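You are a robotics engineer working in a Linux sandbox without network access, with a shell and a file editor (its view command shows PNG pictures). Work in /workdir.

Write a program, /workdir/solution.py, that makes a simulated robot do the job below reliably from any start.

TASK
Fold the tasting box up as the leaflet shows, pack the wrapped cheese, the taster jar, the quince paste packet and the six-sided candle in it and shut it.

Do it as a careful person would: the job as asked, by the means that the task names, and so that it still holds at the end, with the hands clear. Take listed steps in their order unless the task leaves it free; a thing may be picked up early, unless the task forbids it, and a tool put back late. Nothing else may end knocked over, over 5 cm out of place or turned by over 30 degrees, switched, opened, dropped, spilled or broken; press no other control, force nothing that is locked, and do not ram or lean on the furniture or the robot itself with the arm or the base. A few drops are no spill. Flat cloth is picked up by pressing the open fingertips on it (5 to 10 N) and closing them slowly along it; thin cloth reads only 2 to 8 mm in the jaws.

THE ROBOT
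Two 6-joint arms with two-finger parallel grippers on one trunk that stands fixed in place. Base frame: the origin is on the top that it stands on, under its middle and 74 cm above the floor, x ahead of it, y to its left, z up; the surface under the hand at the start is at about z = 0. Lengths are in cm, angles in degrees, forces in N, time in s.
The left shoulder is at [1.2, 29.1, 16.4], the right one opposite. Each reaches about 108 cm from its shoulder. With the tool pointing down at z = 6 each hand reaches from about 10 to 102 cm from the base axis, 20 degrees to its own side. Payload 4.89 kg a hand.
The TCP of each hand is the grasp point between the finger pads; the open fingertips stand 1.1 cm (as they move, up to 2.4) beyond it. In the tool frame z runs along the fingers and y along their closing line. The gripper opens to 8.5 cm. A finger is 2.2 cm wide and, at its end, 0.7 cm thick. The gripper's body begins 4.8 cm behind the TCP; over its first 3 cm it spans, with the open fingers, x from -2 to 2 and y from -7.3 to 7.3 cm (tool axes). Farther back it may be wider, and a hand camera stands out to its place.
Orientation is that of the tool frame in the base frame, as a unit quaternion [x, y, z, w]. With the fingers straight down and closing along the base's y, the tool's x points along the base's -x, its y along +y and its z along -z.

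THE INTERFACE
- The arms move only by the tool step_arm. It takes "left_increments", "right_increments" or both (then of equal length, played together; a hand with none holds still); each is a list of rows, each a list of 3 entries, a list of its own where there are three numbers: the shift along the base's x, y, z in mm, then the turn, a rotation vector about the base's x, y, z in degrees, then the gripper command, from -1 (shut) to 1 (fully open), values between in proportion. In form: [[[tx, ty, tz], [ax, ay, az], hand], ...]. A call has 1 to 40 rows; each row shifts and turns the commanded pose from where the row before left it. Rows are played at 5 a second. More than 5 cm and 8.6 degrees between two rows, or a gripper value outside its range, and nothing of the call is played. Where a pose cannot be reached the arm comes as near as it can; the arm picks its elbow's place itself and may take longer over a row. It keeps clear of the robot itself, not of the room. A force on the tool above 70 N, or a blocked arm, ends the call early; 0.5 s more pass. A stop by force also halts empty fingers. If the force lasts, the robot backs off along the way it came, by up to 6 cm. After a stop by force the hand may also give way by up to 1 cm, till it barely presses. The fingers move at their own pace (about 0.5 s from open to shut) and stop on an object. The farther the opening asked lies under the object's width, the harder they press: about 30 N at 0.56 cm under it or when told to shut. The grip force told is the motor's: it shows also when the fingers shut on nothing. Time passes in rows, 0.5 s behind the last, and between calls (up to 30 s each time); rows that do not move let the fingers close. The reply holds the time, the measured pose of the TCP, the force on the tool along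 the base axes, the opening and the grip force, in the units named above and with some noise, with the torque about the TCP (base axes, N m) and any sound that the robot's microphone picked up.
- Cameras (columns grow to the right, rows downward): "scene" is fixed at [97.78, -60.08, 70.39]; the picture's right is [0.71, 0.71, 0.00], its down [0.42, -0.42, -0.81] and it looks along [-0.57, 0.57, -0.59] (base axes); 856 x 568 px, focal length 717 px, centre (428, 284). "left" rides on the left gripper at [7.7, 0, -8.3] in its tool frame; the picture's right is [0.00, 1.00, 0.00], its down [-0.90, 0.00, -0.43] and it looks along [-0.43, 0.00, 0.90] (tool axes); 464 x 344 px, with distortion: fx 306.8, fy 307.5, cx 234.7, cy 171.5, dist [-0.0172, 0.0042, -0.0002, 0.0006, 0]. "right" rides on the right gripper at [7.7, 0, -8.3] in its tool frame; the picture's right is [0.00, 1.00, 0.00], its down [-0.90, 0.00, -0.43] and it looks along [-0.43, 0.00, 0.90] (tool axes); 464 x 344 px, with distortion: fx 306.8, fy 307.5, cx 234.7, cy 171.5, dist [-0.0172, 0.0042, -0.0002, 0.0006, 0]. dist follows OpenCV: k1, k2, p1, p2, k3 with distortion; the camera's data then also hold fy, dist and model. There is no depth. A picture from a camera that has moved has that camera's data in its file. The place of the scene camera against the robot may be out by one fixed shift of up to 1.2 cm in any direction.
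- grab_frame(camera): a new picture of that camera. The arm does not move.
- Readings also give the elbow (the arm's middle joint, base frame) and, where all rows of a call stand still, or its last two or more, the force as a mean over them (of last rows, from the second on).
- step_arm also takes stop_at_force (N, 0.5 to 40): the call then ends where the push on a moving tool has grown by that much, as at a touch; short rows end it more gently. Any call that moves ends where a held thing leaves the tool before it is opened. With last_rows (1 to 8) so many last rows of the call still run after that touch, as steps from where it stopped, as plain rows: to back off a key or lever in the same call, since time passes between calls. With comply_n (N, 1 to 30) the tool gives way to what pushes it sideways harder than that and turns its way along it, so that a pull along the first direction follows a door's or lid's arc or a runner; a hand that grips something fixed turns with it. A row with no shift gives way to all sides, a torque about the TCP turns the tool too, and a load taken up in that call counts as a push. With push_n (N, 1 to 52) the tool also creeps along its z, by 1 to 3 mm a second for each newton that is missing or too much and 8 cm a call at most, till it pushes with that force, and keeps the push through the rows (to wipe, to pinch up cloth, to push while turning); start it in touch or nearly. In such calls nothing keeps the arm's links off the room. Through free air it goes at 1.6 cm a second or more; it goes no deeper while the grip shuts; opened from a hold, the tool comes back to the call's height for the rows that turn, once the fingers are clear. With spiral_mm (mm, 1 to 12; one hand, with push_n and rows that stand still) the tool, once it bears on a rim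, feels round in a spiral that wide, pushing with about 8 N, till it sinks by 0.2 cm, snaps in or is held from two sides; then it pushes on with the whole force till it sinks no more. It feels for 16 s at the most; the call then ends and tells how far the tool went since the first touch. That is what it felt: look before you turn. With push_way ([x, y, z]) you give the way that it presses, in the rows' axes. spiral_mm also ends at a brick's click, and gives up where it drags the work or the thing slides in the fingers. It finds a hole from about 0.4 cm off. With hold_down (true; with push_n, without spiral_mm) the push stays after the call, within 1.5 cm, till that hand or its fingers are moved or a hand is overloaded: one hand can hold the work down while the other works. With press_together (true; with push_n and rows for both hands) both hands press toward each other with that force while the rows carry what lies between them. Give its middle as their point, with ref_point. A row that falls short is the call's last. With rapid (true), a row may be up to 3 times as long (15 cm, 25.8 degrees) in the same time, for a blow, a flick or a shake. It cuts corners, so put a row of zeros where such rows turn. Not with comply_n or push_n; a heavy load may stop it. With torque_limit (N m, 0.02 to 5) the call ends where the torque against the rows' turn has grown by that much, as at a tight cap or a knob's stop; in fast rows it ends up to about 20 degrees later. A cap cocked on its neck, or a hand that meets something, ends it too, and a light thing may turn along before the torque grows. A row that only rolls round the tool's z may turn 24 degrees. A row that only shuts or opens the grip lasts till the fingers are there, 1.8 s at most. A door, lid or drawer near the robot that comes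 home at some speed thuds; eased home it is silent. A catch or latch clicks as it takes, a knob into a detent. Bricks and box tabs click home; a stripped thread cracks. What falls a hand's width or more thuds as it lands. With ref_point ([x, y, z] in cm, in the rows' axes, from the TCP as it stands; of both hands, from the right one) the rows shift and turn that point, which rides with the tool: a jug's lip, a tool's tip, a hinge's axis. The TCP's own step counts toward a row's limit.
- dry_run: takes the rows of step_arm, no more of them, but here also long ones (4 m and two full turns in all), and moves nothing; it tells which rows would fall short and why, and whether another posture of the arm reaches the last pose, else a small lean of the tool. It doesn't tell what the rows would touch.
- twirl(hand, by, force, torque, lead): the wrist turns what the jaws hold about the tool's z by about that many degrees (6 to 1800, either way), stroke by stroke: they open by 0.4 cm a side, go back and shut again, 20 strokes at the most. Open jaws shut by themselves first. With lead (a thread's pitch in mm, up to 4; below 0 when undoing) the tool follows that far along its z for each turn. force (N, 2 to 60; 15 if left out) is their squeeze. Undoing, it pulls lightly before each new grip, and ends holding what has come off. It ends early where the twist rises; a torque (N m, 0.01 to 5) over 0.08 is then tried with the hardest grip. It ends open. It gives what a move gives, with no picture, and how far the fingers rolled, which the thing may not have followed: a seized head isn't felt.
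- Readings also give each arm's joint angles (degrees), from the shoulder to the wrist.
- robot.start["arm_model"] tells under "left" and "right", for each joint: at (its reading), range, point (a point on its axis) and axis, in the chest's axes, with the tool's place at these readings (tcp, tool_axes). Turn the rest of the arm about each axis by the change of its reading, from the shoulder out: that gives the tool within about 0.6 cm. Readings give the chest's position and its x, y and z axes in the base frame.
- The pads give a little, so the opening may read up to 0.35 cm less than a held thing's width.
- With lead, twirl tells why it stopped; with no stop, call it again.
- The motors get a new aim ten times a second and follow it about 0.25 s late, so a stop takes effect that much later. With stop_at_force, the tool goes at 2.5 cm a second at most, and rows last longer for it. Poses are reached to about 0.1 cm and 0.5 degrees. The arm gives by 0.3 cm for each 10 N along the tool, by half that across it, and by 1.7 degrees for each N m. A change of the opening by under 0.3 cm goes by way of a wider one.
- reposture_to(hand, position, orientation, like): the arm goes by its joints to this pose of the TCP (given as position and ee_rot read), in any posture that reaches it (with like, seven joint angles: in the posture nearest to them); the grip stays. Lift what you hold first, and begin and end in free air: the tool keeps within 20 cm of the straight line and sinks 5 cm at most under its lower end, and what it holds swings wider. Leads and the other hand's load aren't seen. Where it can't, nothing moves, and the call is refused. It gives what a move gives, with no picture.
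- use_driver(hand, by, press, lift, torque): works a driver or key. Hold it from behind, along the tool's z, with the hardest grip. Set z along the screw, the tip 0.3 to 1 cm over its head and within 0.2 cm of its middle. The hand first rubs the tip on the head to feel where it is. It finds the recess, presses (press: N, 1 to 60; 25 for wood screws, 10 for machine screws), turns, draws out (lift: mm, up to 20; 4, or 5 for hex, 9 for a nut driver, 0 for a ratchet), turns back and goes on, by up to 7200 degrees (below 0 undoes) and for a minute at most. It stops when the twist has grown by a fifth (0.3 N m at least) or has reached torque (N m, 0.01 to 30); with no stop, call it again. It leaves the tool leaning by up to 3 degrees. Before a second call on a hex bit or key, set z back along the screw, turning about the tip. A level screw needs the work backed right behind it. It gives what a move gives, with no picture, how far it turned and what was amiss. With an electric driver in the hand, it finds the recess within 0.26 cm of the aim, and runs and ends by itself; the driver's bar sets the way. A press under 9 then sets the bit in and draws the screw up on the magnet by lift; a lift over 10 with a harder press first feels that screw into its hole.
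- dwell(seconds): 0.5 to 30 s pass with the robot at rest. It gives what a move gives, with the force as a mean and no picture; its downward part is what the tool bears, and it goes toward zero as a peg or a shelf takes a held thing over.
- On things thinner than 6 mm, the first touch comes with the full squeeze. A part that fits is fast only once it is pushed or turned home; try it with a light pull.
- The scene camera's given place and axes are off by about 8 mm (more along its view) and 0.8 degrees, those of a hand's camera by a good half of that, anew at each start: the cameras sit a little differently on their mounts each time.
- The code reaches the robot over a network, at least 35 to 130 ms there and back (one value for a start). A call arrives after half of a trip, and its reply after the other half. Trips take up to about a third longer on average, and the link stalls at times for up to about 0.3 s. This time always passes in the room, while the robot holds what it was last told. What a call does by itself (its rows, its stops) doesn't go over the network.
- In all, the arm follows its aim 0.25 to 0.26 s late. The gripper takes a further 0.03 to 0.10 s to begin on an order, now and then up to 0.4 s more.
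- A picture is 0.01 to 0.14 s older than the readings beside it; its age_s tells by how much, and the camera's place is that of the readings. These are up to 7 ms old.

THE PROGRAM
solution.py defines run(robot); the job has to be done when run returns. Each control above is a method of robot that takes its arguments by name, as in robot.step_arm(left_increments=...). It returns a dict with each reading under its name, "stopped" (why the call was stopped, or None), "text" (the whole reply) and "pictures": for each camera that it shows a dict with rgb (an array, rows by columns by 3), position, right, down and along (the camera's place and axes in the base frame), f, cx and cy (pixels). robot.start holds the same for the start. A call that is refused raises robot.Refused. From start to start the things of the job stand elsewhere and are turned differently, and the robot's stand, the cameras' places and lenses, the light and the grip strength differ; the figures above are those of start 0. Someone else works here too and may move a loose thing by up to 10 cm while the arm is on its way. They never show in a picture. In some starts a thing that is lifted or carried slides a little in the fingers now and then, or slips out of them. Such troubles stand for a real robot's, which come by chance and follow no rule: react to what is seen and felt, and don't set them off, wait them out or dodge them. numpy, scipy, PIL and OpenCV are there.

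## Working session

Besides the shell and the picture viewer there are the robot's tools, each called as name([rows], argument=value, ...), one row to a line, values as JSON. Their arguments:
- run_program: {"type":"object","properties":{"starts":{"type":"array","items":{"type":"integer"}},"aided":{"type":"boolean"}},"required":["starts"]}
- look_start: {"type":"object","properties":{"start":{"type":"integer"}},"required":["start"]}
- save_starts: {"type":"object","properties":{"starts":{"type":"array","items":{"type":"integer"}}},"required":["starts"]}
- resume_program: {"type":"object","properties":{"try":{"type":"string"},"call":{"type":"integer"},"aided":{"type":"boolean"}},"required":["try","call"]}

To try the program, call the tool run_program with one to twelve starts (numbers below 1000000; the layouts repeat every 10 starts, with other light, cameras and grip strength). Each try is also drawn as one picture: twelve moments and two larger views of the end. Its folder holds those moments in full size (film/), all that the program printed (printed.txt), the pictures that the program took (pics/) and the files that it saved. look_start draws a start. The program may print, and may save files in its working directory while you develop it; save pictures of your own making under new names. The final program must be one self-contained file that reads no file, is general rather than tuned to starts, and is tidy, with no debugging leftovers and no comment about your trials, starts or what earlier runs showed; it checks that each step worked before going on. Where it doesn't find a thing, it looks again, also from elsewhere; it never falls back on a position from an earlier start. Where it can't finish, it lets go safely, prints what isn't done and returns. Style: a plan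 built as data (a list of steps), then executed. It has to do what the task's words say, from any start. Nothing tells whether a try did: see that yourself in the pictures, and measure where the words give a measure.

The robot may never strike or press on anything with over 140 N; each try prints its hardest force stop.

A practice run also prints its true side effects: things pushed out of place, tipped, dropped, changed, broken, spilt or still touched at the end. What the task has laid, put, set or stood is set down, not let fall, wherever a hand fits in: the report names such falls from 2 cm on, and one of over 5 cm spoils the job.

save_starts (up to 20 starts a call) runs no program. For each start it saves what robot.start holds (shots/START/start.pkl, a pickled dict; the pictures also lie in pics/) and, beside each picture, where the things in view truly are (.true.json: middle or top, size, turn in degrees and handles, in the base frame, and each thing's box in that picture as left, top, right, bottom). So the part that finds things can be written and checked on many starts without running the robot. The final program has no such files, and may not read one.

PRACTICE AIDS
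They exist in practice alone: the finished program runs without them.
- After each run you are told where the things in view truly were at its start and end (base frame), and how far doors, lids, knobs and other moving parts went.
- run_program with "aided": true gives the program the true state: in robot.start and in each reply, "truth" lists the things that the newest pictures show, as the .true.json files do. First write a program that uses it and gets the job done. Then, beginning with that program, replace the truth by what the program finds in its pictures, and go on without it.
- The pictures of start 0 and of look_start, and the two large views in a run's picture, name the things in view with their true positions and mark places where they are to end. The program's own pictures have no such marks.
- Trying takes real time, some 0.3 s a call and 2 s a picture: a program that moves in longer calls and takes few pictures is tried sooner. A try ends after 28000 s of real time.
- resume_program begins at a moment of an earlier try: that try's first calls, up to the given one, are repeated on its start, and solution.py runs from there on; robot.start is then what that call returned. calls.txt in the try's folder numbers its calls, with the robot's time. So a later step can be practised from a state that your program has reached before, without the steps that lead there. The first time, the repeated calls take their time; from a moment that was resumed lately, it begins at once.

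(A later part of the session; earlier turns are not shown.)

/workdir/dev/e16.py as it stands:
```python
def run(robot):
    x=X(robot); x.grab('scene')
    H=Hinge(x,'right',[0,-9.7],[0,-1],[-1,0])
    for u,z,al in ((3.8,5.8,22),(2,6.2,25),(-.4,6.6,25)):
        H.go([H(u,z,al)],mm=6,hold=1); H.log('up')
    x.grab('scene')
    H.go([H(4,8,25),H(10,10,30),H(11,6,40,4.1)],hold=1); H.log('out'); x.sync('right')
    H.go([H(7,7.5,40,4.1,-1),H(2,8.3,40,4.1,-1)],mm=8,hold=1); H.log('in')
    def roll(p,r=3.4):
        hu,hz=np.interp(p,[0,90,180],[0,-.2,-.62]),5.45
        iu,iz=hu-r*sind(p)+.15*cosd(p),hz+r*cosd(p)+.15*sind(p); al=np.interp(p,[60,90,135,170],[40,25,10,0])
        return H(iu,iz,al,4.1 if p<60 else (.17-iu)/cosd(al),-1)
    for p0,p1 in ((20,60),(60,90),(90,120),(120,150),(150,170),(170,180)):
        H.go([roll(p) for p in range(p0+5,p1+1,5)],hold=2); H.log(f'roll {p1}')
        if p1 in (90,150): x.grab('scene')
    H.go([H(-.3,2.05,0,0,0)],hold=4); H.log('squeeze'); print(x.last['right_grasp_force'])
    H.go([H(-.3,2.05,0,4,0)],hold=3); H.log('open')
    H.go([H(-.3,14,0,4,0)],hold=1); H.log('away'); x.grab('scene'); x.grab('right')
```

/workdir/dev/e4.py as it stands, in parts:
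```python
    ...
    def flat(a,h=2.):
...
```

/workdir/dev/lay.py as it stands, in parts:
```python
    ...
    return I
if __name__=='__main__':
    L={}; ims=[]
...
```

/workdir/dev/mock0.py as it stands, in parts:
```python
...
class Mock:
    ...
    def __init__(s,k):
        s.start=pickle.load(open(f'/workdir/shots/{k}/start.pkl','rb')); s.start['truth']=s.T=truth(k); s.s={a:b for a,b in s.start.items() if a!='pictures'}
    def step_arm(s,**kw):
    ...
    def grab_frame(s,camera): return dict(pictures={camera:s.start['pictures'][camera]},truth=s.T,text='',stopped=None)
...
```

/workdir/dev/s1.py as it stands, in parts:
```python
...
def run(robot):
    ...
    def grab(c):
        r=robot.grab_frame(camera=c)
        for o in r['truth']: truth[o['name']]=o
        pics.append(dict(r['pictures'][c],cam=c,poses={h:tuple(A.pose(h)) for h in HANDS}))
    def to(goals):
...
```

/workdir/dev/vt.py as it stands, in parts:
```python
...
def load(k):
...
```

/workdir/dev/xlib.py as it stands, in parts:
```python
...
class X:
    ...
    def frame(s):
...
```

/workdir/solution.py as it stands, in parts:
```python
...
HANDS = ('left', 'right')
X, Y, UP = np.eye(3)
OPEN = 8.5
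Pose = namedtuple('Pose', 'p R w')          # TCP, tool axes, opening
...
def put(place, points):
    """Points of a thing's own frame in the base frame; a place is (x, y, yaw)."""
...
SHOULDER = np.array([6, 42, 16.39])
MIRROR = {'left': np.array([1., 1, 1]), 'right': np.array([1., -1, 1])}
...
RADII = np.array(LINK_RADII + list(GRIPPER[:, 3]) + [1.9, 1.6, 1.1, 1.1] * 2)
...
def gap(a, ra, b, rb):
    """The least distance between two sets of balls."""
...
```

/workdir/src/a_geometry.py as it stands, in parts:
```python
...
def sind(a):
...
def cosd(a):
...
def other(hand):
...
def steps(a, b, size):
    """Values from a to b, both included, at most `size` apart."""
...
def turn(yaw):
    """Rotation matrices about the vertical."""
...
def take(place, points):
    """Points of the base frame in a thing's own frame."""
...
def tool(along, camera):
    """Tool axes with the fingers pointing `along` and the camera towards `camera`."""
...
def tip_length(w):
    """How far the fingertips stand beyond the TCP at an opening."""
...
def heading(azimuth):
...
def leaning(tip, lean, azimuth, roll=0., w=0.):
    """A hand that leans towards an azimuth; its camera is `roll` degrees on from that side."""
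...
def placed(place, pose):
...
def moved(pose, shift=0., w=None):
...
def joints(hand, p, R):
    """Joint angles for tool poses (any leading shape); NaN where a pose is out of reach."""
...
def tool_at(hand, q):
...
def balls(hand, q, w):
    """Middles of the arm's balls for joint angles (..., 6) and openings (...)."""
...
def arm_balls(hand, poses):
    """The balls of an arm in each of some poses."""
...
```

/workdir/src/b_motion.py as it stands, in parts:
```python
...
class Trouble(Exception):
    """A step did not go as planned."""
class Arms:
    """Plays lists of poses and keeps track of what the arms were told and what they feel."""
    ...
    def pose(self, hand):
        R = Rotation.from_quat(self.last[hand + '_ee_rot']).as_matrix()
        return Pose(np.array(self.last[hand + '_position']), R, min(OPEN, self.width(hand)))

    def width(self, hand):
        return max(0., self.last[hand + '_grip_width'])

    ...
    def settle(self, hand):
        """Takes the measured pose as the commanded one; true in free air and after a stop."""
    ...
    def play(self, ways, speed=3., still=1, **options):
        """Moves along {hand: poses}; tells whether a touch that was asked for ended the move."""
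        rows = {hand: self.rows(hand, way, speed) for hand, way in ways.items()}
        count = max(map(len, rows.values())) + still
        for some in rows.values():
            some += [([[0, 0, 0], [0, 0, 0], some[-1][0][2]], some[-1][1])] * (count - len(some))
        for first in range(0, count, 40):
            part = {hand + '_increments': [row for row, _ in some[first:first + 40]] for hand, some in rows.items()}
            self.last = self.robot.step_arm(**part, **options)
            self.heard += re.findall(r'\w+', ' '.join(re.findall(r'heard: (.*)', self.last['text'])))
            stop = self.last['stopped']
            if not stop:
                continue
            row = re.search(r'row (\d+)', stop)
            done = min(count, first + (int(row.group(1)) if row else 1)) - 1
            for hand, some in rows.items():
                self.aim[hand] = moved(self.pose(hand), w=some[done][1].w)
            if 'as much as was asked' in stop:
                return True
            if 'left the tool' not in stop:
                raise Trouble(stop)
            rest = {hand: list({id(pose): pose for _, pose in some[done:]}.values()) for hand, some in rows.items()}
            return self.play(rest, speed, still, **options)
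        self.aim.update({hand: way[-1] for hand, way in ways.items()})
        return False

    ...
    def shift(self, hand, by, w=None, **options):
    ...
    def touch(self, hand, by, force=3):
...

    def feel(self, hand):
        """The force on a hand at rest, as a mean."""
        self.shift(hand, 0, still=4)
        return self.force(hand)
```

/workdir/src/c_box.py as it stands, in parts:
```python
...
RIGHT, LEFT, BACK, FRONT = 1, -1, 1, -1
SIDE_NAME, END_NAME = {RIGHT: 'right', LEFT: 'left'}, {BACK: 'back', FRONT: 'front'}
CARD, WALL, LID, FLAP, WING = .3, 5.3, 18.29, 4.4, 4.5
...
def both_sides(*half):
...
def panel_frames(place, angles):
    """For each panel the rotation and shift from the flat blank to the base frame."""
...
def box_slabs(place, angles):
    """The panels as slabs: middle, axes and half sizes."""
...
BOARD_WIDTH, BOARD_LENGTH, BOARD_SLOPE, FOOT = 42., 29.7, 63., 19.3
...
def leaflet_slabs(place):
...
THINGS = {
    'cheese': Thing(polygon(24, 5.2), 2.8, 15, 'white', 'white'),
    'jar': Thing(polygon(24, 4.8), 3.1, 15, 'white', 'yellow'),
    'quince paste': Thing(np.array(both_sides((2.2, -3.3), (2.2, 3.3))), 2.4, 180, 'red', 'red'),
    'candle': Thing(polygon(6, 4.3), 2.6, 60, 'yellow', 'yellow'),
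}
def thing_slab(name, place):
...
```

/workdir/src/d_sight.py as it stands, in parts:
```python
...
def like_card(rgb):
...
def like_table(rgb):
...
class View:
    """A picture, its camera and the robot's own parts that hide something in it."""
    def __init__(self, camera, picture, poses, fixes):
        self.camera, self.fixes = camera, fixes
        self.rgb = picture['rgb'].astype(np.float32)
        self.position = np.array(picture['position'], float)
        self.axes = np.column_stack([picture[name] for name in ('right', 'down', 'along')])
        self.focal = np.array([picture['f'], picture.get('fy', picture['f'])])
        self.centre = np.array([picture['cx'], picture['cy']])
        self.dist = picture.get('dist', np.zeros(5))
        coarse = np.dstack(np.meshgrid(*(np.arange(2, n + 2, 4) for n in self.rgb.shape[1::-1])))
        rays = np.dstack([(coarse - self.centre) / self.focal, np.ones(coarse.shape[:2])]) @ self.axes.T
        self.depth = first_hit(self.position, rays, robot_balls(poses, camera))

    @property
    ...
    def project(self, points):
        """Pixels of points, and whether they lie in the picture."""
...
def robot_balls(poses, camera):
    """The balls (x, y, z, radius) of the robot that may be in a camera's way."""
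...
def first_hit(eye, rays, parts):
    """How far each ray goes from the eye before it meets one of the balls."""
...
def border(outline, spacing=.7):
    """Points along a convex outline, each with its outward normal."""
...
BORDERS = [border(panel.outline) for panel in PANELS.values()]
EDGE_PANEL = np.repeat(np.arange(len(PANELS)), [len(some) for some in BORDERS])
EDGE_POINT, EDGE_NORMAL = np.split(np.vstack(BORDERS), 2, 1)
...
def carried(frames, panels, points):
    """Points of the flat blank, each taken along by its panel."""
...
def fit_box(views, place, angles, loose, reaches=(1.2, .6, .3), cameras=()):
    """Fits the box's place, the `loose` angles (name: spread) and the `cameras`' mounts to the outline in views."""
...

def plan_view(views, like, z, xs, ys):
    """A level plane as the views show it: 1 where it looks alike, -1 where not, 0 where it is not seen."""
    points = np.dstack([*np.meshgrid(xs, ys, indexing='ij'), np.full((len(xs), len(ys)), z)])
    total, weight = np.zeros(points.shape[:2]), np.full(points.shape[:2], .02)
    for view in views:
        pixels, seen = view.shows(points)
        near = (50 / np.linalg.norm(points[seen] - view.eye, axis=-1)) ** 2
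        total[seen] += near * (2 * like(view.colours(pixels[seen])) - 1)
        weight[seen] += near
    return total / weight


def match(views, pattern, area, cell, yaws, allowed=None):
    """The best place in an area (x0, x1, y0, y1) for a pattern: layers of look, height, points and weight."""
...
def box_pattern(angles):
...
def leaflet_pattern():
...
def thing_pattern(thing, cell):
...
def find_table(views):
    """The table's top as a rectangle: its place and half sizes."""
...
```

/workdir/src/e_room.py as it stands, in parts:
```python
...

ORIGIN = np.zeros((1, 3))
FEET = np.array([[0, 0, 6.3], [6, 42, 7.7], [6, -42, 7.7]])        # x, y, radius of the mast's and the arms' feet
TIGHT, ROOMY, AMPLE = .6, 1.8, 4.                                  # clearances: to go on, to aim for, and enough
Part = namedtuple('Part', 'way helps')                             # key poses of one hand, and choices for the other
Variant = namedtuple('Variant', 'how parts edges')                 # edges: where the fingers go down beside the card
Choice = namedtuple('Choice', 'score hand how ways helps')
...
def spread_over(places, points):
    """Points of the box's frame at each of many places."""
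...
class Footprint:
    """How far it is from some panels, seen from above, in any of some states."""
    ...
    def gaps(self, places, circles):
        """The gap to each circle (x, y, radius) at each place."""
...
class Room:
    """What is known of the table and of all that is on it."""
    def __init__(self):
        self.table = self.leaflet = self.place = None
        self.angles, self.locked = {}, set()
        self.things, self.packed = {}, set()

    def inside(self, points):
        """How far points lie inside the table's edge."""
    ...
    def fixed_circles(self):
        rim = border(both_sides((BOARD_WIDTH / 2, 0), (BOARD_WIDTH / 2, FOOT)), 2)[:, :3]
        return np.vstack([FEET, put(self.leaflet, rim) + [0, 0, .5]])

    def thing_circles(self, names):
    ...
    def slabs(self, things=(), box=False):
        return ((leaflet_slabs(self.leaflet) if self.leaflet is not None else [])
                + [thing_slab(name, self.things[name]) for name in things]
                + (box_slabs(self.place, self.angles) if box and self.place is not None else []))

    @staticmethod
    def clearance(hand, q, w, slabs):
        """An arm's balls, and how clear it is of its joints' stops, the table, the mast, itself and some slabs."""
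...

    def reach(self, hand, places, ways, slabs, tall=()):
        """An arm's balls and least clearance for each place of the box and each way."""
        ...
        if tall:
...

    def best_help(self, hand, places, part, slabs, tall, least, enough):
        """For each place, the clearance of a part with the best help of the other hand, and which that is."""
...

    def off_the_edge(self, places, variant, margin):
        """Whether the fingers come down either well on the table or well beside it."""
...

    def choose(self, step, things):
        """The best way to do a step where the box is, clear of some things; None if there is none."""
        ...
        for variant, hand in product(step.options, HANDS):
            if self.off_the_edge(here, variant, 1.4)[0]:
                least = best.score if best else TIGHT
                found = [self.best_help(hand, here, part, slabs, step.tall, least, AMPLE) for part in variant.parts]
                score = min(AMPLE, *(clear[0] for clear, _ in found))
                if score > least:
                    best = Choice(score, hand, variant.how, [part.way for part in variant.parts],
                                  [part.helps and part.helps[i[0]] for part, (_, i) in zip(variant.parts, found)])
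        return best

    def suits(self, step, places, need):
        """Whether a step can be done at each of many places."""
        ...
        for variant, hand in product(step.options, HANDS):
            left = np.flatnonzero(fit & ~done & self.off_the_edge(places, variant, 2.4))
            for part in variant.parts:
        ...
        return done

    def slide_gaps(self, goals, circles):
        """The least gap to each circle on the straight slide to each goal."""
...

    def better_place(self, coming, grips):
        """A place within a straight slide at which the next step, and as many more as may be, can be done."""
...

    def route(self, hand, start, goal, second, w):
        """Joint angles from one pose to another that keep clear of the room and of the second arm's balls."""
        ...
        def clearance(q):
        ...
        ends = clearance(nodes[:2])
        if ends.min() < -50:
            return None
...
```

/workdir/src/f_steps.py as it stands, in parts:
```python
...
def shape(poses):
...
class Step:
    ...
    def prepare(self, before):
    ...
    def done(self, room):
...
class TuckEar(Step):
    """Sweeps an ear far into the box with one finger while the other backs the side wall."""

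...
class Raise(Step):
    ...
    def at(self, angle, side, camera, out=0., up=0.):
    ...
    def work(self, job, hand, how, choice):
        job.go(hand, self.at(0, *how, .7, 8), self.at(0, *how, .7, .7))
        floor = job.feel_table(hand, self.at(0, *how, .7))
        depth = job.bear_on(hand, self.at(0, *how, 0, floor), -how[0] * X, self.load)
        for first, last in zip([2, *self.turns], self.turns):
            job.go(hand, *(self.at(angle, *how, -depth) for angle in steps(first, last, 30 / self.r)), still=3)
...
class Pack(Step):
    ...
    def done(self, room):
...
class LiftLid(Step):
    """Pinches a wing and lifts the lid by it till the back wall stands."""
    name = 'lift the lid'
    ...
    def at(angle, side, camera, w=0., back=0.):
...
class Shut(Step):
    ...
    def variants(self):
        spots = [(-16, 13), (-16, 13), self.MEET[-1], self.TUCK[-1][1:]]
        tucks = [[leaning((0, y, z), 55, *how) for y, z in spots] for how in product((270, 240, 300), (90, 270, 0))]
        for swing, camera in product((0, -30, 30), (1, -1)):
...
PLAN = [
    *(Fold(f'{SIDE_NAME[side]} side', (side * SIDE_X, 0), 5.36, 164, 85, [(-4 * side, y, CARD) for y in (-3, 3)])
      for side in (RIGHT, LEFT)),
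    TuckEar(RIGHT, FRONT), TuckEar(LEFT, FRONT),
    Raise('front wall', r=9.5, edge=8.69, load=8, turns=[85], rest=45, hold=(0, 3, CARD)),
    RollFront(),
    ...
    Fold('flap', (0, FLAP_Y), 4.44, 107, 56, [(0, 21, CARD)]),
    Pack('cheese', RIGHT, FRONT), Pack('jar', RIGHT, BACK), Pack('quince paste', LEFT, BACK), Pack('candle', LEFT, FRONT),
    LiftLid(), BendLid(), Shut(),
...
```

```bash
cd /workdir; python3 - <<'EOF'
p='/workdir/src/f_steps.py'; s=open(p).read()
s=s.replace("product((270, 240, 300), (90, 270, 0))","product((270, 240, 300), (90, 270))")
old=s[s.index("        job.go(hand, self.at(0, *how, .7, 8), self.at(0, *how, .7, .7))"):s.index("        for first, last in zip([2, *self.turns]")]
new='''        first = max(0, job.room.angles.get(self.panel, 0) - 4)
        job.go(hand, self.at(first, *how, .7, 8), self.at(first, *how, .7, .7))
        floor = 0 if first > 2 else job.feel_table(hand, self.at(0, *how, .7))
        depth = job.bear_on(hand, self.at(first * (first > 2), *how, 0, floor), -how[0] * X, self.load)
'''
s=s.replace(old,new).replace("zip([2, *self.turns], self.turns)","zip([first + 1, *self.turns], self.turns)")
open(p,'w').write(s)

p='/workdir/src/b_motion.py'; s=open(p).read()
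s=s[:s.index("    def feel(self, hand):")]+'''    def press(self, hand, direction, force, **options):
        self.shift(hand, 0, still=5, push_n=force, push_way=list(direction), **options)

    def back_off(self, hand, by, w=None):
        """Leaves a contact, in which the commanded pose may have crept."""
        self.shift(hand, by, w, still=2)
        self.settle(hand)
'''
open(p,'w').write(s)

p='/workdir/src/c_box.py'; s=open(p).read()
s+='''

def grasp(name, lean=0, roll=0):
    """The hand's pose on a thing, in the thing's frame."""
    tip = 1.7 * UP - .8 * (UP * cosd(lean) + Y * sind(lean)) + .6 * sind(lean) * UP
    return leaning(tip, lean, 90, roll, 2 * THINGS[name].outline[:, 0].max())
'''
open(p,'w').write(s)

p='/workdir/src/d_sight.py'; s=open(p).read()
s=s.replace('''        rays = np.dstack([(coarse - self.centre) / self.focal, np.ones(coarse.shape[:2])]) @ self.axes.T
        self.depth = first_hit(self.position, rays, robot_balls(poses, camera))
''','''        self.rays = np.dstack([(coarse - self.centre) / self.focal, np.ones(coarse.shape[:2])]) @ self.axes.T
        self.depth = first_hit(self.position, self.rays, robot_balls(poses, camera))
''')
s=s.replace('''def plan_view(''','''def card_evidence(view, inside):
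    """The picture at a quarter of its size: 1 for card over the table, -1 for bare table, else 0."""
    rgb = cv2.resize(view.rgb, view.depth.shape[::-1], interpolation=cv2.INTER_AREA)
    ground = view.position - view.rays * view.position[2] / np.minimum(view.rays[..., 2:], -.01)
    return (like_card(rgb) * (inside(ground) > 1.5) - like_table(rgb)) * np.isinf(view.depth)


def search_box(views, inside, place, angles, loose, unsure):
    """Shifts the box and bends its `loose` panels till they cover the card in the views; `unsure` ones may be anywhere."""
    evidence = [card_evidence(view, inside) for view in views]
    prior = np.array([*place, *(angles.get(name, 0) for name in loose)], float)
    spread = np.array([3, 3, 10, *(40 if name in unsure else size for name, size in loose.items())])
    cuts = np.cumsum([len(some) for some in BORDERS])[:-1]

    def merit(x):
        frames = panel_frames(x[:3], {**angles, **dict(zip(loose, x[3:]))})
        points, total = carried(frames, EDGE_PANEL, EDGE_POINT + UP * CARD / 2), 0
        for view, chart in zip(views, evidence):
            mask = np.zeros(chart.shape, np.uint8)
            for outline in np.split(np.int32(view.project(points)[0] * 4 - 6), cuts):
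                cv2.fillPoly(mask, [outline], 1, shift=4)
            total += chart[mask > 0].sum()
        return total - 8 * (((x - prior) / spread) ** 2).sum()

    x, axes = prior, np.diag([1, 1, 2] + [5] * len(loose))
    best = merit(x)
    for size in (4, 2, 1, .5):
        moves = [sign * size * axis for axis in axes for sign in (1, -1)]
        moves += [k * axes[3 + list(loose).index(name)] for name in unsure for k in range(-27, 16, 3) if size > 1]
        for _ in range(6):
            before = best
            for move in moves:
                if (x + move)[3:].min(initial=0) > -60 and (tried := merit(x + move)) > best:
                    best, x = tried, x + move
            if best == before:
                break
    return x[:3], {**angles, **dict(zip(loose, x[3:]))}


def plan_view(''')
open(p,'w').write(s)

p='/workdir/src/e_room.py'; s=open(p).read()
s=s.replace("ORIGIN = np.zeros((1, 3))\n","")
s=s.replace("Variant = namedtuple('Variant', 'how parts edges')                 # edges: where the fingers go down beside the card","Variant = namedtuple('Variant', 'how parts')")
s=s.replace('''        self.angles, self.locked = {}, set()
        self.things, self.packed = {}, set()
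''','''        self.angles, self.things, self.packed = {}, {}, set()
''')
s=s.replace('''        rim = border(both_sides((BOARD_WIDTH / 2, 0), (BOARD_WIDTH / 2, FOOT)), 2)[:, :3]
''','''        if self.leaflet is None:
            return FEET
        rim = border(both_sides((BOARD_WIDTH / 2, 0), (BOARD_WIDTH / 2, FOOT)), 2)[:, :3]
''')
s=s.replace('''        return ((leaflet_slabs(self.leaflet) if self.leaflet is not None else [])
                + [thing_slab(name, self.things[name]) for name in things]
                + (box_slabs(self.place, self.angles) if box and self.place is not None else []))
''','''        """The leaflet, some things and, if asked for, those panels of the box that do not lie flat."""
        panels = box_slabs(self.place, self.angles) if box and self.place is not None else []
        return ((leaflet_slabs(self.leaflet) if self.leaflet is not None else [])
                + [thing_slab(name, self.things[name]) for name in things] + [slab for slab in panels if slab[0][2] > .8])
''')
s=s.replace('''    def reach(self, hand, places''','''    def clear_at(self, hand, poses, slabs):
        p, R, w = map(np.array, zip(*poses))
        return self.clearance(hand, joints(hand, p, R), w, slabs)

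    def reach(self, hand, places''')
s=s[:s.index("    def off_the_edge")]+s[s.index("    def choose("):]
s=s.replace('''            if self.off_the_edge(here, variant, 1.4)[0]:
                least = best.score if best else TIGHT
                found = [self.best_help(hand, here, part, slabs, step.tall, least, AMPLE) for part in variant.parts]
                score = min(AMPLE, *(clear[0] for clear, _ in found))
                if score > least:
                    best = Choice(score, hand, variant.how, [part.way for part in variant.parts],
                                  [part.helps and part.helps[i[0]] for part, (_, i) in zip(variant.parts, found)])
''','''            least = best.score if best else TIGHT
            found = [self.best_help(hand, here, part, slabs, step.tall, least, AMPLE) for part in variant.parts]
            score = min(AMPLE, *(clear[0] for clear, _ in found))
            if score > least:
                best = Choice(score, hand, variant.how, [part.way for part in variant.parts],
                              [part.helps and part.helps[i[0]] for part, (_, i) in zip(variant.parts, found)])
''')
s=s.replace("fit & ~done & self.off_the_edge(places, variant, 2.4)","fit & ~done")
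old=s[s.index("    def better_place("):s.index("    def route(")]
new='''    def better_place(self, coming, turns):
        """A place within a straight slide at which the next step, and as many more as may be, can be done."""
        goals = self.place + np.array(list(product(range(-24, 37, 2), range(-42, 43, 3), turns)))
        goals = goals[self.inside(spread_over(goals, coming[0].rests)).min(1) > 1.2]
        circles = self.fixed_circles()
        now = Footprint([self.angles]).gaps(self.place[None], circles)
        goals = goals[(self.slide_gaps(goals, circles) >= np.minimum(now - .3, .6)).all(1)]
        for need in (ROOMY + .7, ROOMY, TIGHT + .5):
            left = goals[self.suits(coming[0], goals, need)] if len(goals) else goals
            if len(left) >= 8:
                break
        if not len(left):
            return None
        cost = (np.linalg.norm((left - self.place)[:, :2], axis=1) + .3 * np.abs(left[:, 2] - self.place[2])
                + 8 * (self.slide_gaps(left, self.thing_circles(self.things)) < 1.5).sum(1))
        alive = np.argsort(cost)[:900]
        for step in coming[1:]:
            if len(alive):
                alive = alive[self.suits(step, left[alive], need)]
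                cost[alive] -= 6
        return left[cost.argmin()]

    def best_stroke(self, grips, move):
        """The hand, the grip and the largest part of a move of the box that it can make with that grip."""
        tall = [slab for slab in box_slabs(NOWHERE, self.angles) if slab[0][2] > 6]
        places = self.place + steps(0, 1, 1 / 6)[:, None] * move
        ways = [[moved(grip, 7 * UP), grip] for grip in grips]
        clear = np.array([np.minimum.accumulate(self.reach(hand, places, ways, self.slabs(), tall)[1]) for hand in HANDS])
        merit = np.where(clear > TIGHT, np.minimum(clear, AMPLE) + 4 * np.arange(7)[:, None], -99)[:, 1:]
        hand, part, grip = np.unravel_index(merit.argmax(), merit.shape)
        if merit.max() < 0:
            raise Trouble('no hand can slide the box')
        return HANDS[hand], grips[grip], (part + 1) / 6

    def free_spots(self, name, goal):
        """Places on the table for a thing, the nearest first, that are out of the way of the box up to its goal."""
        spots = np.array([(x, y, 2.6) for x in range(-20, 80, 4) for y in range(-84, 85, 4)])
        others = np.vstack([self.fixed_circles(), self.thing_circles(set(self.things) - {name})])
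        spots = spots[(self.inside(spots) > 6) & (np.linalg.norm((spots[:, None] - others)[..., :2], axis=2) - others[:, 2] > 9).all(1)]
        away = Footprint([{}]).gaps(self.place + steps(0, 1, 1 / 6)[:, None] * (goal - self.place), spots).min(0)
        cost = np.linalg.norm((spots - self.things[name])[:, :2], axis=1) - 4 * np.minimum(away, 18)
        return (spots * [1, 1, 0])[[i for i in np.argsort(cost) if away[i] > 8]]

    def best_carry(self, name, goals, leans, hands=HANDS):
        """The clearance, the hand and its poses for taking a thing up and for setting it down at one of some goals."""
        starts = self.things[name] + np.outer(np.arange(0, 360, max(30, THINGS[name].period)), UP)
        others, best = [thing for thing in self.things if thing != name], (-99, None, None, None)
        for lean, roll, hand in product(leans, (0, 180), hands):
            grip = grasp(name, lean, roll)
            wide = moved(grip, w=min(OPEN, grip.w + 2))
            first = self.reach(hand, starts, [[moved(wide, 10 * UP), wide]], self.slabs(others, box=True))[1][:, 0]
            second = self.reach(hand, goals, [[moved(grip, 10 * UP), grip]], self.slabs(others))[1][:, 0]
            spins = [joints(hand, put(place, grip.p), turn(place[2]) @ grip.R)[5] for place in (*starts, *goals)]
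            swing = np.nan_to_num(np.abs(np.subtract.outer(spins[:len(starts)], spins[len(starts):])))
            clear = np.minimum.outer(first, second)
            merit = np.minimum(clear, 3) - swing / 400 - lean / 40 - np.linalg.norm(starts[0, :2] - (SHOULDER * MIRROR[hand])[:2]) / 200
            i, j = np.unravel_index(np.where(clear > TIGHT, merit, -99).argmax(), merit.shape)
            if clear[i, j] > TIGHT and merit[i, j] > best[0]:
                best = merit[i, j], hand, placed(starts[i], grip), placed(goals[j], grip)
        return best[1:] if best[1] else None

'''
s=s.replace(old,new).replace("The clearance, the hand and its poses for taking","The hand and its poses for taking")
s=s.replace("        if ends.min() < -50:","        if ends[0] < -50 or ends[1] < 0:")
open(p,'w').write(s)
EOF
cat > src/g_job.py <<'EOF'


# ---------------------------------------------------------------- doing the job

CAMERAS = (*HANDS, 'scene')
SPREADS = {'base': 4, 'back wall': 10, 'lid': 8, 'flap': 8}        # how far resting angles may be off; others: 3
DRAG = .68                                                         # the blank follows a fingertip on it by this share


class Job:
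    """The robot at work: looking, getting about, and what the steps have in common."""

    def __init__(self, robot):
        self.robot, self.arms, self.room = robot, Arms(robot), Room()
        self.fixes = {camera: np.zeros(6) for camera in CAMERAS}
        self.in_touch = set()

    # ---- getting about

    def balls_of(self, hand):
        return arm_balls(hand, [self.arms.pose(hand)])[0]

    def clear_at(self, hand, poses, second=None):
        """How clear an arm would be at some poses of all that is known, and of the second arm's balls."""
        B, clear = self.room.clear_at(hand, poses, self.room.slabs(self.room.things, box=True))
        return clear if second is None else np.fmin(clear, gap(B, RADII, second, RADII))

    def travel(self, hand, goal):
        """Takes a hand to a pose through free air; tells whether there was a way."""
        for _ in range(3):
            start = self.arms.pose(hand)
            if np.linalg.norm(start.p - goal.p) < .4 and np.linalg.norm(start.R - goal.R) < .03:
                break
            path = self.room.route(hand, start, goal, self.balls_of(other(hand)), max(start.w, goal.w))
            if path is None:
                return False
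            q = np.vstack([np.linspace(a, b, 2 + int(np.abs(b - a).max() / 6))[1:] for a, b in zip(path, path[1:])])
            self.arms.go(hand, *(Pose(p, R, goal.w) for p, R in zip(*tool_at(hand, q))), speed=4.5, still=2)
            self.arms.settle(hand)
        if self.arms.aim[hand].w != goal.w:
            self.arms.shift(hand, 0, goal.w, still=2)
        return np.linalg.norm(self.arms.pose(hand).p - goal.p) < .4

    def make_way(self, hand, poses):
        """Moves an arm aside, if need be, so that the other hand can go to some poses."""
        wanted = arm_balls(other(hand), poses)
        if gap(wanted, RADII, self.balls_of(hand), RADII).min() > 5:
            return
        now = joints(hand, *self.arms.pose(hand)[:2])
        q = np.array([(a, b, c, b + c, 90, now[5]) for a in range(-90, 31, 15) for b in (-30, -15, 0, 15) for c in (70, 90, 110)])
        B, clear = self.room.clearance(hand, q, np.full(len(q), OPEN), self.room.slabs(box=True))
        apart = gap(B[:, None], RADII, wanted, RADII).min(1)
        cost = np.linalg.norm((q - now)[:, :3], axis=1) - 8 * np.minimum(apart, 14) + 999 * (clear < 3)
        if not any(self.travel(hand, Pose(*tool_at(hand, q[i]), self.arms.aim[hand].w)) for i in np.argsort(cost)[:4]):
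            raise Trouble(f'the {hand} arm cannot make way')

    def bring(self, goals, stay=None):
        """Takes hands to poses in free air; an arm that is in the way moves aside, unless it has to stay."""
        left = dict(goals)
        for _ in range(3):
            for hand in [*left, *left]:
                if hand in left and self.travel(hand, left[hand]):
                    del left[hand]
            if not left:
                return
            hand = next(iter(left))
            if other(hand) == stay:
                break
            self.make_way(other(hand), [self.arms.pose(hand), left[hand], moved(left[hand], 8 * UP)])
            left = {hand: goals[hand], **goals}
        raise Trouble('there is no way for the arms')

    def above(self, hand, pose, heights, second=None):
        """A pose raised by the first of some heights at which it is well clear."""
        poses = [moved(pose, height * UP) for height in heights]
        return poses[np.minimum(self.clear_at(hand, poses, second), 2.4).argmax()]

    def go(self, hand, *way, **options):
        """Moves along poses of the box's frame."""
        return self.arms.go(hand, *(placed(self.room.place, pose) for pose in way), **options)

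    def tip(self, hand):
        pose = self.arms.pose(hand)
        return take(self.room.place, pose.p + tip_length(pose.w) * pose.R[:, 2])

    def force(self, hand):
        return self.arms.force(hand) @ turn(self.room.place[2])

    def let_go(self, *hands):
        """Lifts hands off the box, and on to where their cameras overlook it."""
        for hand in hands:
            if hand in self.in_touch:
                self.arms.back_off(hand, 7 * UP)
                self.in_touch.remove(hand)
            self.arms.settle(hand)
            self.travel(hand, self.above(hand, self.arms.aim[hand], (10, 6, 3, 0), self.balls_of(other(hand))))

    def retreat(self):
        """After trouble: opens the fingers a little and draws them back along themselves."""
        for hand in HANDS:
            pose = self.arms.pose(hand)
            if hand not in self.in_touch and pose.p[2] < 22:
                self.arms.settle(hand)
                self.arms.shift(hand, 0, min(OPEN, pose.w + 1.5) if self.arms.last[hand + '_grasp_force'] > 5 and pose.w > .15 else None)
                self.arms.back_off(hand, -6 * pose.R[:, 2])
        self.let_go(*HANDS)

    # ---- looking

    def look(self, *cameras):
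        poses = {hand: self.arms.pose(hand) for hand in HANDS}
        return [View(camera, self.robot.grab_frame(camera=camera)['pictures'][camera], poses, self.fixes) for camera in cameras]

    def look_at(self, hand, point, azimuth, height=31):
        """A view of a point by a hand's camera, as near as can be from the side of an azimuth."""
        hows = np.array(list(product((0, 20, 35), range(-180, 180, 20), range(-120, 121, 20))))
        poses = [leaning(point + height * UP + 11 * heading(azimuth + side) + height * sind(lean) * heading(azimuth + towards),
                         lean, azimuth + towards, side - towards, OPEN) for lean, towards, side in hows]
        cost = 3 * hows[:, 0] + np.abs(hows[:, 2]) + 999 * (self.clear_at(hand, poses) < 3)
        if cost.min() > 999:
            return []
        self.make_way(other(hand), [poses[cost.argmin()]])
        self.bring({hand: poses[cost.argmin()]})
        return self.look(hand)

    def look_round(self, azimuths):
        """Views from high up, with the hands turned to each of some azimuths."""
        views = []
        for azimuth in azimuths:
            self.bring({hand: Pose(np.array([34, 27, 45]) * MIRROR[hand], tool(-UP, -heading(azimuth) * MIRROR[hand]), OPEN)
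                        for hand in HANDS})
            views += self.look(*HANDS)
        return views + self.look('scene')

    def search(self, views, pattern, cell, yaws, near=None, within=13):
        """The score and place of a pattern, near a place or anywhere on the table."""
        middle, half = (near[:2], within) if near is not None else (self.room.table[0][:2], np.abs(turn(self.room.table[0][2])[:2, :2]) @ self.room.table[1])
        area = np.column_stack([middle - half, middle + half]).ravel()
        return match(views, pattern, area, cell, yaws, lambda spots: self.room.inside(spots) > -1)

    def find_leaflet(self, views):
        score, place = self.search(views, leaflet_pattern(), 1, range(0, 360, 4))
        if score > .3:
            self.room.leaflet = self.search(views, leaflet_pattern(), .5, place[2] + np.arange(-6, 7), place, 3)[1]
        return score > .3

    def find_thing(self, name, views, near=None):
        """Looks for a thing away from the other ones; tells whether it was found."""
        thing, room = THINGS[name], self.room
        others = room.thing_circles(set(room.things) - {name})
        pattern = thing_pattern(thing, .25)
        middle, half = (near[:2], 13) if near is not None else (room.table[0][:2], np.abs(turn(room.table[0][2])[:2, :2]) @ room.table[1])

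        def allowed(spots):
            return (room.inside(spots) > 0) & (np.linalg.norm(spots[..., None, :] - others[:, :2], axis=-1) > 4).all(-1)

        area = np.column_stack([middle - half, middle + half]).ravel()
        score, place = match(views, pattern, area, .5, np.arange(0, thing.period, 15), allowed)
        area = np.column_stack([place[:2] - 1, place[:2] + 1]).ravel()
        score, place = match(views, thing_pattern(thing, .1), area, .1, place[2] + np.arange(-12, 13, 3) * (thing.period > 15))
        if score > .25:
            room.things[name] = place
        return score > .25

    def survey(self):
        """Finds the table and all on it, and sets the cameras' mounts right by the blank's outline."""
        room = self.room
        views = self.look('scene')
        self.arms.play({hand: [self.above(hand, moved(self.arms.aim[hand], -self.arms.aim[hand].p[2] * UP), (45, 40, 35))] for hand in HANDS})
        for azimuths in ((90, 20, -50, -125, -175), (-150, -90, -15, 55, 120)):
            views += self.look_round(azimuths)
            room.table = find_table(views)
            score, place = self.search(views, box_pattern({}), 1, range(-180, 180, 4))
            if score < .5:
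                continue
            room.place = fit_box(views, place, {}, {}, (2, 1, .5, .3), CAMERAS).place
            if all([self.find_leaflet(views)] + [self.find_thing(name, views) for name in ('candle', 'cheese', 'quince paste', 'jar')]):
                break
        if room.place is None:
            raise Trouble('the box was not found')
        for hand, (y, side) in product(HANDS, ((-8, 80), (22, -80))):
            point = put(room.place, y * Y)
            home = SHOULDER * MIRROR[hand] - point
            views += self.look_at(hand, point, np.degrees(np.arctan2(home[1], home[0])) + side)
        room.place = fit_box(views, room.place, {}, {}, (1, .5, .3, .3), CAMERAS).place

    def measure(self, views, unsure):
        """Fits the box's place and angles to some views; tells whether they show enough of it."""
        room = self.room
        loose = {name: SPREADS.get(name, 3) for name in [*room.angles, *unsure, *['base'] * ('back wall' in room.angles)]}
        place, angles = search_box(views, room.inside, room.place, room.angles, loose, unsure)
        fit = fit_box(views, place, angles, loose)
        if fit.share < .25 or fit.count < 30 or max(fit.doubt['x'], fit.doubt['y'], fit.doubt['yaw'] / 4) > .15:
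            return False
        room.place, room.angles = fit.place, fit.angles
        return True

    def locate(self, unsure=()):
        """Finds the box's place and angles anew; hands that are free look from elsewhere if need be."""
        views = self.look(*CAMERAS)
        for hand, azimuth in [(None, 0), *product([hand for hand in HANDS if not self.in_touch], (90, 270))]:
            views += self.look_at(hand, put(self.room.place, 5 * Y), azimuth) if hand else []
            if self.measure(views, list(unsure)):
                return
        raise Trouble('the box cannot be seen well enough')

    # ---- what the steps have in common

    def take_up(self, step, choice):
        """Brings the hands near to where a step begins and finds the box from there."""
        place, hand, second = self.room.place, choice.hand, other(choice.hand)
        way = [placed(place, pose) for pose in choice.ways[0]]
        goals = {}
        if choice.helps[0]:
            seat = placed(place, choice.helps[0][0])
            goals[second] = self.above(second, seat, (8, 6, 4) if seat.p[2] < 9 else (0, 3))
            near = np.vstack(arm_balls(second, [seat, goals[second]]))
        else:
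            self.make_way(second, way)
            near = np.vstack([self.balls_of(second)] * 2)
        poses = [moved(way[0], height * UP) for height in (12, 8, 4, 0)]
        clear = np.minimum(*(self.clear_at(hand, poses, some) for some in np.split(near, 2)))
        goals[hand] = poses[np.minimum(clear, 2.4).argmax()]
        self.bring(goals)
        self.locate(step.accepts)
        if np.abs((self.room.place - place) * [1, 1, .4]).max() > 1.5:
            raise Trouble('the box has moved')
        self.bring(goals)

    def hold_down(self, hand, seat):
        self.go(hand, moved(seat, 1.4 * UP))
        if not self.arms.touch(hand, -2.5 * UP):
            raise Trouble('the holding hand felt no card')
        self.in_touch.add(hand)
        self.arms.press(hand, -UP, 48, hold_down=True, comply_n=2)

    def feel_table(self, hand, pose):
        """The height to ask of fingertips, now just over a pose, so that they brush the table."""
        self.arms.touch(hand, placed(self.room.place, moved(pose, -.4 * UP)).p - self.arms.aim[hand].p)
        z = self.tip(hand)[2]
        floor = z - .1 if z > -.15 else .02
        self.go(hand, moved(pose, floor * UP))
        return floor

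    def bear_on(self, hand, pose, inward, load):
        """Presses fingers on the card's edge, which a pose just touches; gives how far past it they aim."""
        depth = load / 35
        for _ in range(7):
            self.go(hand, moved(pose, depth * inward), speed=.4, still=3)
            lack = load + self.force(hand) @ inward
            if -2.5 < lack < .1 * load:
                return depth
            depth += min(.3, (lack + .5) / 30)
        raise Trouble("the fingers did not get a purchase on the card's edge")

    def pinch(self, hand, what):
        self.arms.shift(hand, 0, 0, still=4)
        if not .1 < self.arms.width(hand) < .8:
            raise Trouble(f'the fingers missed {what}')

    # ---- moving the box and the things

    def stroke(self, goal):
        """Slides the box towards a goal: by a side wall, or by a fingertip on it while it is flat."""
        room = self.room
        walls = [side for side in (RIGHT, LEFT) if room.angles.get(f'{SIDE_NAME[side]} side', 0) > 70]
        move = goal - room.place
        if walls:
            grips = [leaning((side * 9.3, y, 3.4), lean, *how, 2.4) for lean in (0, 20, 38) for side in walls
                     for y in (0, -5, 5) for how in product((90, 270), (0, 180))]
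        else:
            grips = [leaning((0, y, CARD), lean, *how) for lean in (5, 22, 40) for y in (0, 5)
                     for how in product(range(0, 360, 45), range(0, 360, 90))]
            move = move * [1, 1, 0] * min(1 / DRAG, 14 / np.linalg.norm(move[:2]))
        hand, grip, part = room.best_stroke(grips, move)
        self.make_way(other(hand), [placed(room.place + t * part * move, moved(grip, up * UP)) for t in (0, .5, 1) for up in (0, 12)])
        self.bring({hand: self.above(hand, placed(room.place, grip), (14, 10, 7))})
        self.locate()
        self.bring({hand: placed(room.place, moved(grip, 7 * UP))})
        way = [placed(room.place + t * move, grip) for t in steps(0, part, .02)]
        if walls:
            self.go(hand, grip)
            self.pinch(hand, 'the side wall')
            self.arms.go(hand, *(moved(pose, w=0) for pose in way[::2] + way[-1:]), speed=1, still=2)
            self.arms.shift(hand, 0, grip.w, still=2)
            room.place = room.place + part * move
        else:
            self.go(hand, moved(grip, 1.4 * UP))
            self.arms.touch(hand, -2.5 * UP)
            self.arms.press(hand, -UP, 12)
            self.arms.shift(hand, part * move, speed=.8, push_n=12, push_way=[0, 0, -1])
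            room.place = room.place + DRAG * part * move
        self.in_touch.add(hand)
        self.let_go(hand)
        self.locate()

    def slide(self, goal):
        room = self.room
        for name, near in zip(list(room.things), room.slide_gaps(goal[None], room.thing_circles(room.things))[0] < 1.5):
            if near:
                self.park(name, goal)
        for _ in range(7):
            left = (goal - room.place) * [1, 1, .4 if room.angles else 0]
            if np.abs(left).max() < .8:
                break
            self.stroke(goal)

    def carry(self, name, goals, floor, leans, hands=HANDS):
        """Takes a thing to one of some goals; tells whether a hand could reach both."""
        room, arms = self.room, self.arms
        for _ in range(4):
            found = room.best_carry(name, goals, leans, hands)
            if not found:
                return False
            hand, grip, goal = found
            was, wide = room.things[name], min(OPEN, grip.w + 2)
            self.make_way(other(hand), [moved(pose, up * UP) for pose in (grip, goal) for up in (0, 14)])
            self.bring({hand: self.above(hand, moved(grip, w=OPEN), (15, 12, 10))})
            if not self.find_thing(name, self.look(hand), was):
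                self.seek(name)
            change = room.things[name] - was
            if np.linalg.norm(change[:2]) < 1.5:
                break
        else:
            raise Trouble(f'the {name} does not stay put')
        spin = (change[2] + THINGS[name].period / 2) % THINGS[name].period - THINGS[name].period / 2
        grip = placed(room.things[name] * [1, 1, 0] + spin * UP, moved(grip, -was * [1, 1, 0]))
        arms.go(hand, moved(grip, 5 * UP, wide))
        if arms.go(hand, moved(grip, w=wide), speed=.5, stop_at_force=5):
            raise Trouble(f'the fingers came down on something by the {name}')
        arms.shift(hand, 0, grip.w - 1, still=4)
        place = room.things.pop(name)
        try:
            self.check_held(hand, name, grip.w)
            arms.shift(hand, 8 * UP)
            self.check_held(hand, name, grip.w)
            self.bring({hand: moved(goal, 8 * UP, grip.w - 1)})
            place = np.array([*goal.p[:2], place[2]])
            self.check_held(hand, name, grip.w)
            arms.go(hand, moved(goal, (floor + 1.5) * UP, grip.w - 1))
            arms.touch(hand, -2.2 * UP)
            self.check_held(hand, name, grip.w)
            arms.shift(hand, 0, grip.w + 1, still=3)
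            arms.back_off(hand, 8 * UP)
            place = np.array([*put(goal_place := goals[np.abs([placed(g, grasp(name)).R[:, 1] @ goal.R[:, 1] - 1 for g in goals]).argmin()], [0, 0, 0])[:2], goal_place[2]])
        finally:
            room.things[name] = place
        return True

    def check_held(self, hand, name, width):
        if abs(self.arms.width(hand) - width) > .75:
            raise Trouble(f'the {name} is not in the fingers')

    def seek(self, name):
        """Looks for a thing that is not where it was, from farther and farther off."""
        room = self.room
        near = room.things.get(name)
        if near is not None:
            hand = HANDS[int(near[1] < 0)]
            if self.find_thing(name, self.look_at(hand, near * [1, 1, 0], 180, 36) + self.look('scene'), near):
                return
        if not self.find_thing(name, self.look_round((90, 20, -50, -125))):
            raise Trouble(f'the {name} was not found')

    def park(self, name, goal, hands=HANDS):
        """Sets a thing down out of the box's way, where an upright hand can take it again."""
        room = self.room
        for spot in room.free_spots(name, goal)[:60]:
            goals = spot + np.outer(range(0, 360, 45), UP)
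            reach = [hand for hand in hands if self.clear_at(hand, [placed(place, grasp(name)) for place in goals]).max() > 1.7]
            if reach and self.carry(name, goals, 0, (0, 20, 35)):
                return
        raise Trouble(f'the {name} cannot be moved to a better place')

    def pack(self, step):
        room, name = self.room, step.thing
        if name not in room.things:
            self.seek(name)
        goals = np.array([[*put(room.place, slot * [1, 1, 0])[:2], room.place[2] + slot[2]] for slot in step.slots])
        if not self.carry(name, goals, CARD, [0]):
            self.park(name, room.place, [hand for hand in HANDS if room.clear_at(hand, [placed(goal, grasp(name)) for goal in goals], room.slabs())[1].max() > TIGHT])
            if not self.carry(name, goals, CARD, [0]):
                raise Trouble(f'no hand can pack the {name}')
        del room.things[name]
        room.packed.add(name)
        self.let_go(min(HANDS, key=lambda hand: self.arms.pose(hand).p[2]))

    def arrange(self, coming):
        """The way to do the next step; the box is slid and things are put aside if they have to be."""
        room, step, slides = self.room, coming[0], 0
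        for _ in range(8):
            loose = [name for name in room.things if name != getattr(step, 'thing', None)]
            choice, bare = room.choose(step, loose), room.choose(step, [])
            if not slides and (not bare or bare.score < (ROOMY if room.angles else 1)) or not bare and slides < 3:
                slides += 1
                goal = room.better_place(coming, steps(-60, 60, 7.5)) if room.angles else room.better_place(coming[:1], [0])
                if goal is not None:
                    self.slide(goal)
            elif choice:
                return choice
            elif bare and loose:
                self.park(min(loose, key=lambda name: (room.choose(step, [name]) or (0,))[0]), room.place)
        raise Trouble('there is no room for it')

    def do(self, coming):
        """Does the first of the coming steps and checks it; tells whether it came off in a few tries."""
        step = coming[0]
        for _ in range(4):
            try:
                step.do(self, self.arrange(coming))
                self.locate(step.accepts)
                if step.done(self.room):
                    return True
                print(f'{step.name}: it did not stay')
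            except Trouble as trouble:
                print(f'{step.name}: {trouble}')
                self.retreat()
                self.locate(step.accepts)
        return False


def run(robot):
    angles = {}
    for step in PLAN:
        step.prepare(angles)
        angles = step.after
    job, coming = Job(robot), list(PLAN)
    try:
        job.survey()
        while coming and job.do(coming):
            del coming[0]
    except (Trouble, robot.Refused) as trouble:
        print(trouble)
    if coming:
        job.retreat()
        print('Not done: ' + '; '.join(step.name for step in coming))
EOF
```

```text
(no output)
```

```bash
cd /workdir; python3 - <<'EOF'
p='/workdir/src/e_room.py'; s=open(p).read()
s=s.replace('"""The hand and its poses for taking a thing up and for setting it down at one of some goals."""','"""The hand, its grasp, and the thing\'s place as it is taken up and as it is set down at one of some goals."""')
s=s.replace("best = merit[i, j], hand, placed(starts[i], grip), placed(goals[j], grip)","best = merit[i, j], hand, grip, starts[i], goals[j]")
s=s.replace("(-99, None, None, None)","(-99, None)")
open(p,'w').write(s)
p='/workdir/src/g_job.py'; s=open(p).read()
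old=s[s.index("    def carry("):s.index("    def check_held")]
new='''    def carry(self, name, goals, floor, leans):
        """Takes a thing to one of some goals; tells whether a hand could reach both."""
        room, arms, period = self.room, self.arms, THINGS[name].period
        for _ in range(4):
            found = room.best_carry(name, goals, leans)
            if not found:
                return False
            hand, grip, start, goal = found
            self.make_way(other(hand), [placed(place, moved(grip, up * UP)) for place in (start, goal) for up in (0, 14)])
            self.bring({hand: self.above(hand, placed(start, moved(grip, w=OPEN)), (15, 12, 10))})
            if not self.find_thing(name, self.look(hand), start):
                self.seek(name)
            elif np.linalg.norm((room.things[name] - start)[:2]) < 1.5:
                break
        else:
            raise Trouble(f'the {name} does not stay put')
        start = np.array([*room.things[name][:2], start[2] + (room.things[name][2] - start[2] + period / 2) % period - period / 2])
        wide, tight = moved(grip, w=min(OPEN, grip.w + 2)), moved(grip, w=grip.w - 1)
        arms.go(hand, placed(start, moved(wide, 4 * UP)))
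        if arms.go(hand, placed(start, wide), speed=.5, stop_at_force=6):
            raise Trouble(f'the fingers came down on something by the {name}')
        arms.go(hand, placed(start, tight), still=4)
        del room.things[name]
        try:
            self.check_held(hand, name, grip.w)
            arms.shift(hand, 8 * UP)
            self.check_held(hand, name, grip.w)
            self.bring({hand: placed(goal, moved(tight, 8 * UP))})
            self.check_held(hand, name, grip.w)
            start = goal
            arms.go(hand, placed(goal, moved(tight, (floor + 1.5) * UP)))
            arms.touch(hand, -2.2 * UP)
            self.check_held(hand, name, grip.w)
            arms.shift(hand, 0, grip.w + 1, still=3)
            arms.back_off(hand, 8 * UP)
        finally:
            room.things[name] = start
        return True

'''
s=s.replace(old,new)
open(p,'w').write(s)
EOF
cat > dev/mock1.py <<'EOF'
"""Kinematic dry run of src/*.py with an oracle in place of the cameras."""
import sys,pickle,json,glob,time,os
os.environ['OMP_NUM_THREADS']=os.environ['OPENBLAS_NUM_THREADS']='1'
exec(compile(''.join(open(f).read() for f in sorted(glob.glob('/workdir/src/*.py'))),'/tmp/all.py','exec'))
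open('/tmp/all.py','w').write(''.join(open(f).read() for f in sorted(glob.glob('/workdir/src/*.py'))))
np.set_printoptions(precision=1,suppress=True,linewidth=200)
L=pickle.load(open('/workdir/dev/layouts.pkl','rb'))
for k,c in {0:(17.7,1.6,88),1:(16.2,-2.5,92),9:(17.9,1.4,89),2:(-16,8,90),3:(-26,14,90),4:(-21,11,90),6:(-21,14,90),7:(-21,13,90)}.items(): L[k]['leaflet']=np.array([*put(c,[0,-9.65,0])[:2],c[2]])
class Mock:
    class Refused(Exception): pass
    def __init__(s,k):
        s.start=pickle.load(open(f'/workdir/shots/{k}/start.pkl','rb')); s.s={a:b for a,b in s.start.items() if a!='pictures'}; s.s['text']=''; s.job=None; s.worst={}; s.calls=0
    def step_arm(s,**kw):
        s.s=dict(s.s,stopped=None,text=''); n=set(); s.calls+=1; P={}
        for h in HANDS:
            rows=kw.get(h+'_increments'); P[h]=[]
            if rows is None: continue
            n.add(len(rows)); json.dumps(rows); total=np.zeros(3)
            if 'stop_at_force' in kw and kw['stop_at_force']<5.5: rows=rows[:max(1,len(rows)*55//100)]; s.s['stopped']=f'row {len(rows)} as much as was asked'
            for d,a,g in rows:
                assert np.linalg.norm(d)<=50 and np.linalg.norm(a)<=8.6 and -1<=g<=1,(d,a,g)
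                total+=d
                s.s[h+'_position']=list(np.array(s.s[h+'_position'])+np.array(d)/10); r=Rotation.from_rotvec(a,degrees=True)*Rotation.from_quat(s.s[h+'_ee_rot']); s.s[h+'_ee_rot']=list(r.as_quat()); s.s[h+'_grip_width']=4.25*(g+1)
                P[h].append(Pose(np.array(s.s[h+'_position']),r.as_matrix(),4.25*(g+1)))
        assert len(n)==1 and 1<=max(n)<=40; s.s['clock']+=.2*max(n)+.65
        if 'push_n' in kw: s.s['text']='heard: click'
        B={}
        for h in HANDS:
            p=P[h] or [Pose(np.array(s.s[h+'_position']),Rotation.from_quat(s.s[h+'_ee_rot']).as_matrix(),s.s[h+'_grip_width'])]
            B[h],c=Room().clear_at(h,p,leaflet_slabs(s.leaflet))
            if P[h]: s.note('room '+h,c.min())
        s.note('arms',gap(B['left'],RADII,B['right'],RADII).min()+1)
        return s.s
    def note(s,what,v):
        if not v>.3 and v<s.worst.get(what,9): s.worst[what]=round(float(v),1)
class Dry(Job):
    def look(s,*c): return []
    def survey(s):
        s.arms.play({hand: [s.above(hand, moved(s.arms.aim[hand], -s.arms.aim[hand].p[2] * UP), (45, 40, 35))] for hand in HANDS})
        s.look_round((90, 20, -50, -125, -175))
        r=s.room; d=L[s.k]; r.table,r.leaflet,r.place,r.things=d['table'],d['leaflet'],d['place'].copy(),dict(d['things'])
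        for hand, (y, side) in product(HANDS, ((-8, 80), (22, -80))):
            point = put(r.place, y * Y); home = SHOULDER * MIRROR[hand] - point
            s.look_at(hand, point, np.degrees(np.arctan2(home[1], home[0])) + side)
    def measure(s,*a): return True
    def find_thing(s,*a): return True
    def bear_on(s,hand,pose,inward,load): s.go(hand,pose); return .4
    def force(s,h): return np.array([5*np.sign(s.tip(h)[0]),0,0])
    def pinch(s,h,w): s.arms.shift(h,0,0)
    def check_held(s,*a): pass
    def stroke(s,goal):
        a=s.room.place; Job.stroke(s,goal); print('     stroke',a,'->',s.room.place,'goal',goal)
    def park(s,name,*a):
        b=s.room.things[name]; Job.park(s,name,*a); print('     park',name,b,'->',s.room.things[name])
    def arrange(s,coming):
        c=Job.arrange(s,coming); s.c=c; return c
    def do(s,coming):
        t=time.time(); ok=Job.do(s,coming); print(f'  {coming[0].name[:26]:26} {s.c.hand} {s.c.score:.1f} t={s.arms.last["clock"]:.0f} cpu {time.time()-t:.0f}',s.robot.worst or '',flush=True); s.robot.worst={}; return ok
if __name__=='__main__':
    t=time.time(); angles={}
    for step in PLAN: step.prepare(angles); angles=step.after
    print('prepare',round(time.time()-t,1),[[len(p.helps or ()) for v in s.options for p in v.parts] for s in PLAN])
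    for k in map(int,sys.argv[1:]):
        print('==',k); r=Mock(k); r.leaflet=L[k]['leaflet']; j=Dry(r); j.k=k; j.survey(); print('survey',round(r.s['clock']),r.worst); r.worst={}; coming=list(PLAN)
        try:
            while coming and j.do(coming): del coming[0]
        except Trouble as e: print('TROUBLE',e)
        print('left',len(coming),'calls',r.calls)
EOF
timeout 550 python3 dev/mock1.py 5
```

```text
prepare 0.9 [[62, 18], [10, 4], [22, 20], [22, 20], [49, 49, 49, 49], [23, 21, 23, 21], [13, 13], [13, 13], [39, 35, 35, 39], [36, 9], [4, 2], [46, 26], [0, 0], [0, 0], [0, 0], [0, 0], [0, 0, 0, 0], [14, 14, 14, 14, 14, 14, 14, 14, 14, 14, 14, 14], [6, 6, 6, 6, 6, 6]]
== 5
survey 71 {}
  fold up the right side     right 2.4 t=124 cpu 0 
  fold up the left side      left 2.4 t=175 cpu 0 
  tuck in the right front ea right 2.4 t=204 cpu 0 
  tuck in the left front ear right 2.4 t=231 cpu 0 
  raise the front wall       right 2.4 t=262 cpu 0 
     stroke [48.5 -5.1  3.4] -> [ 44.5 -14.1 -19.1] goal [ 44.5 -14.1 -19.1]
roll the inner wall over and click its tabs home: there is no way for the arms
roll the inner wall over and click its tabs home: there is no way for the arms
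roll the inner wall over and click its tabs home: there is no way for the arms
roll the inner wall over and click its tabs home: there is no way for the arms
  roll the inner wall over a right 1.4 t=438 cpu 19 
left 14 calls 158
```

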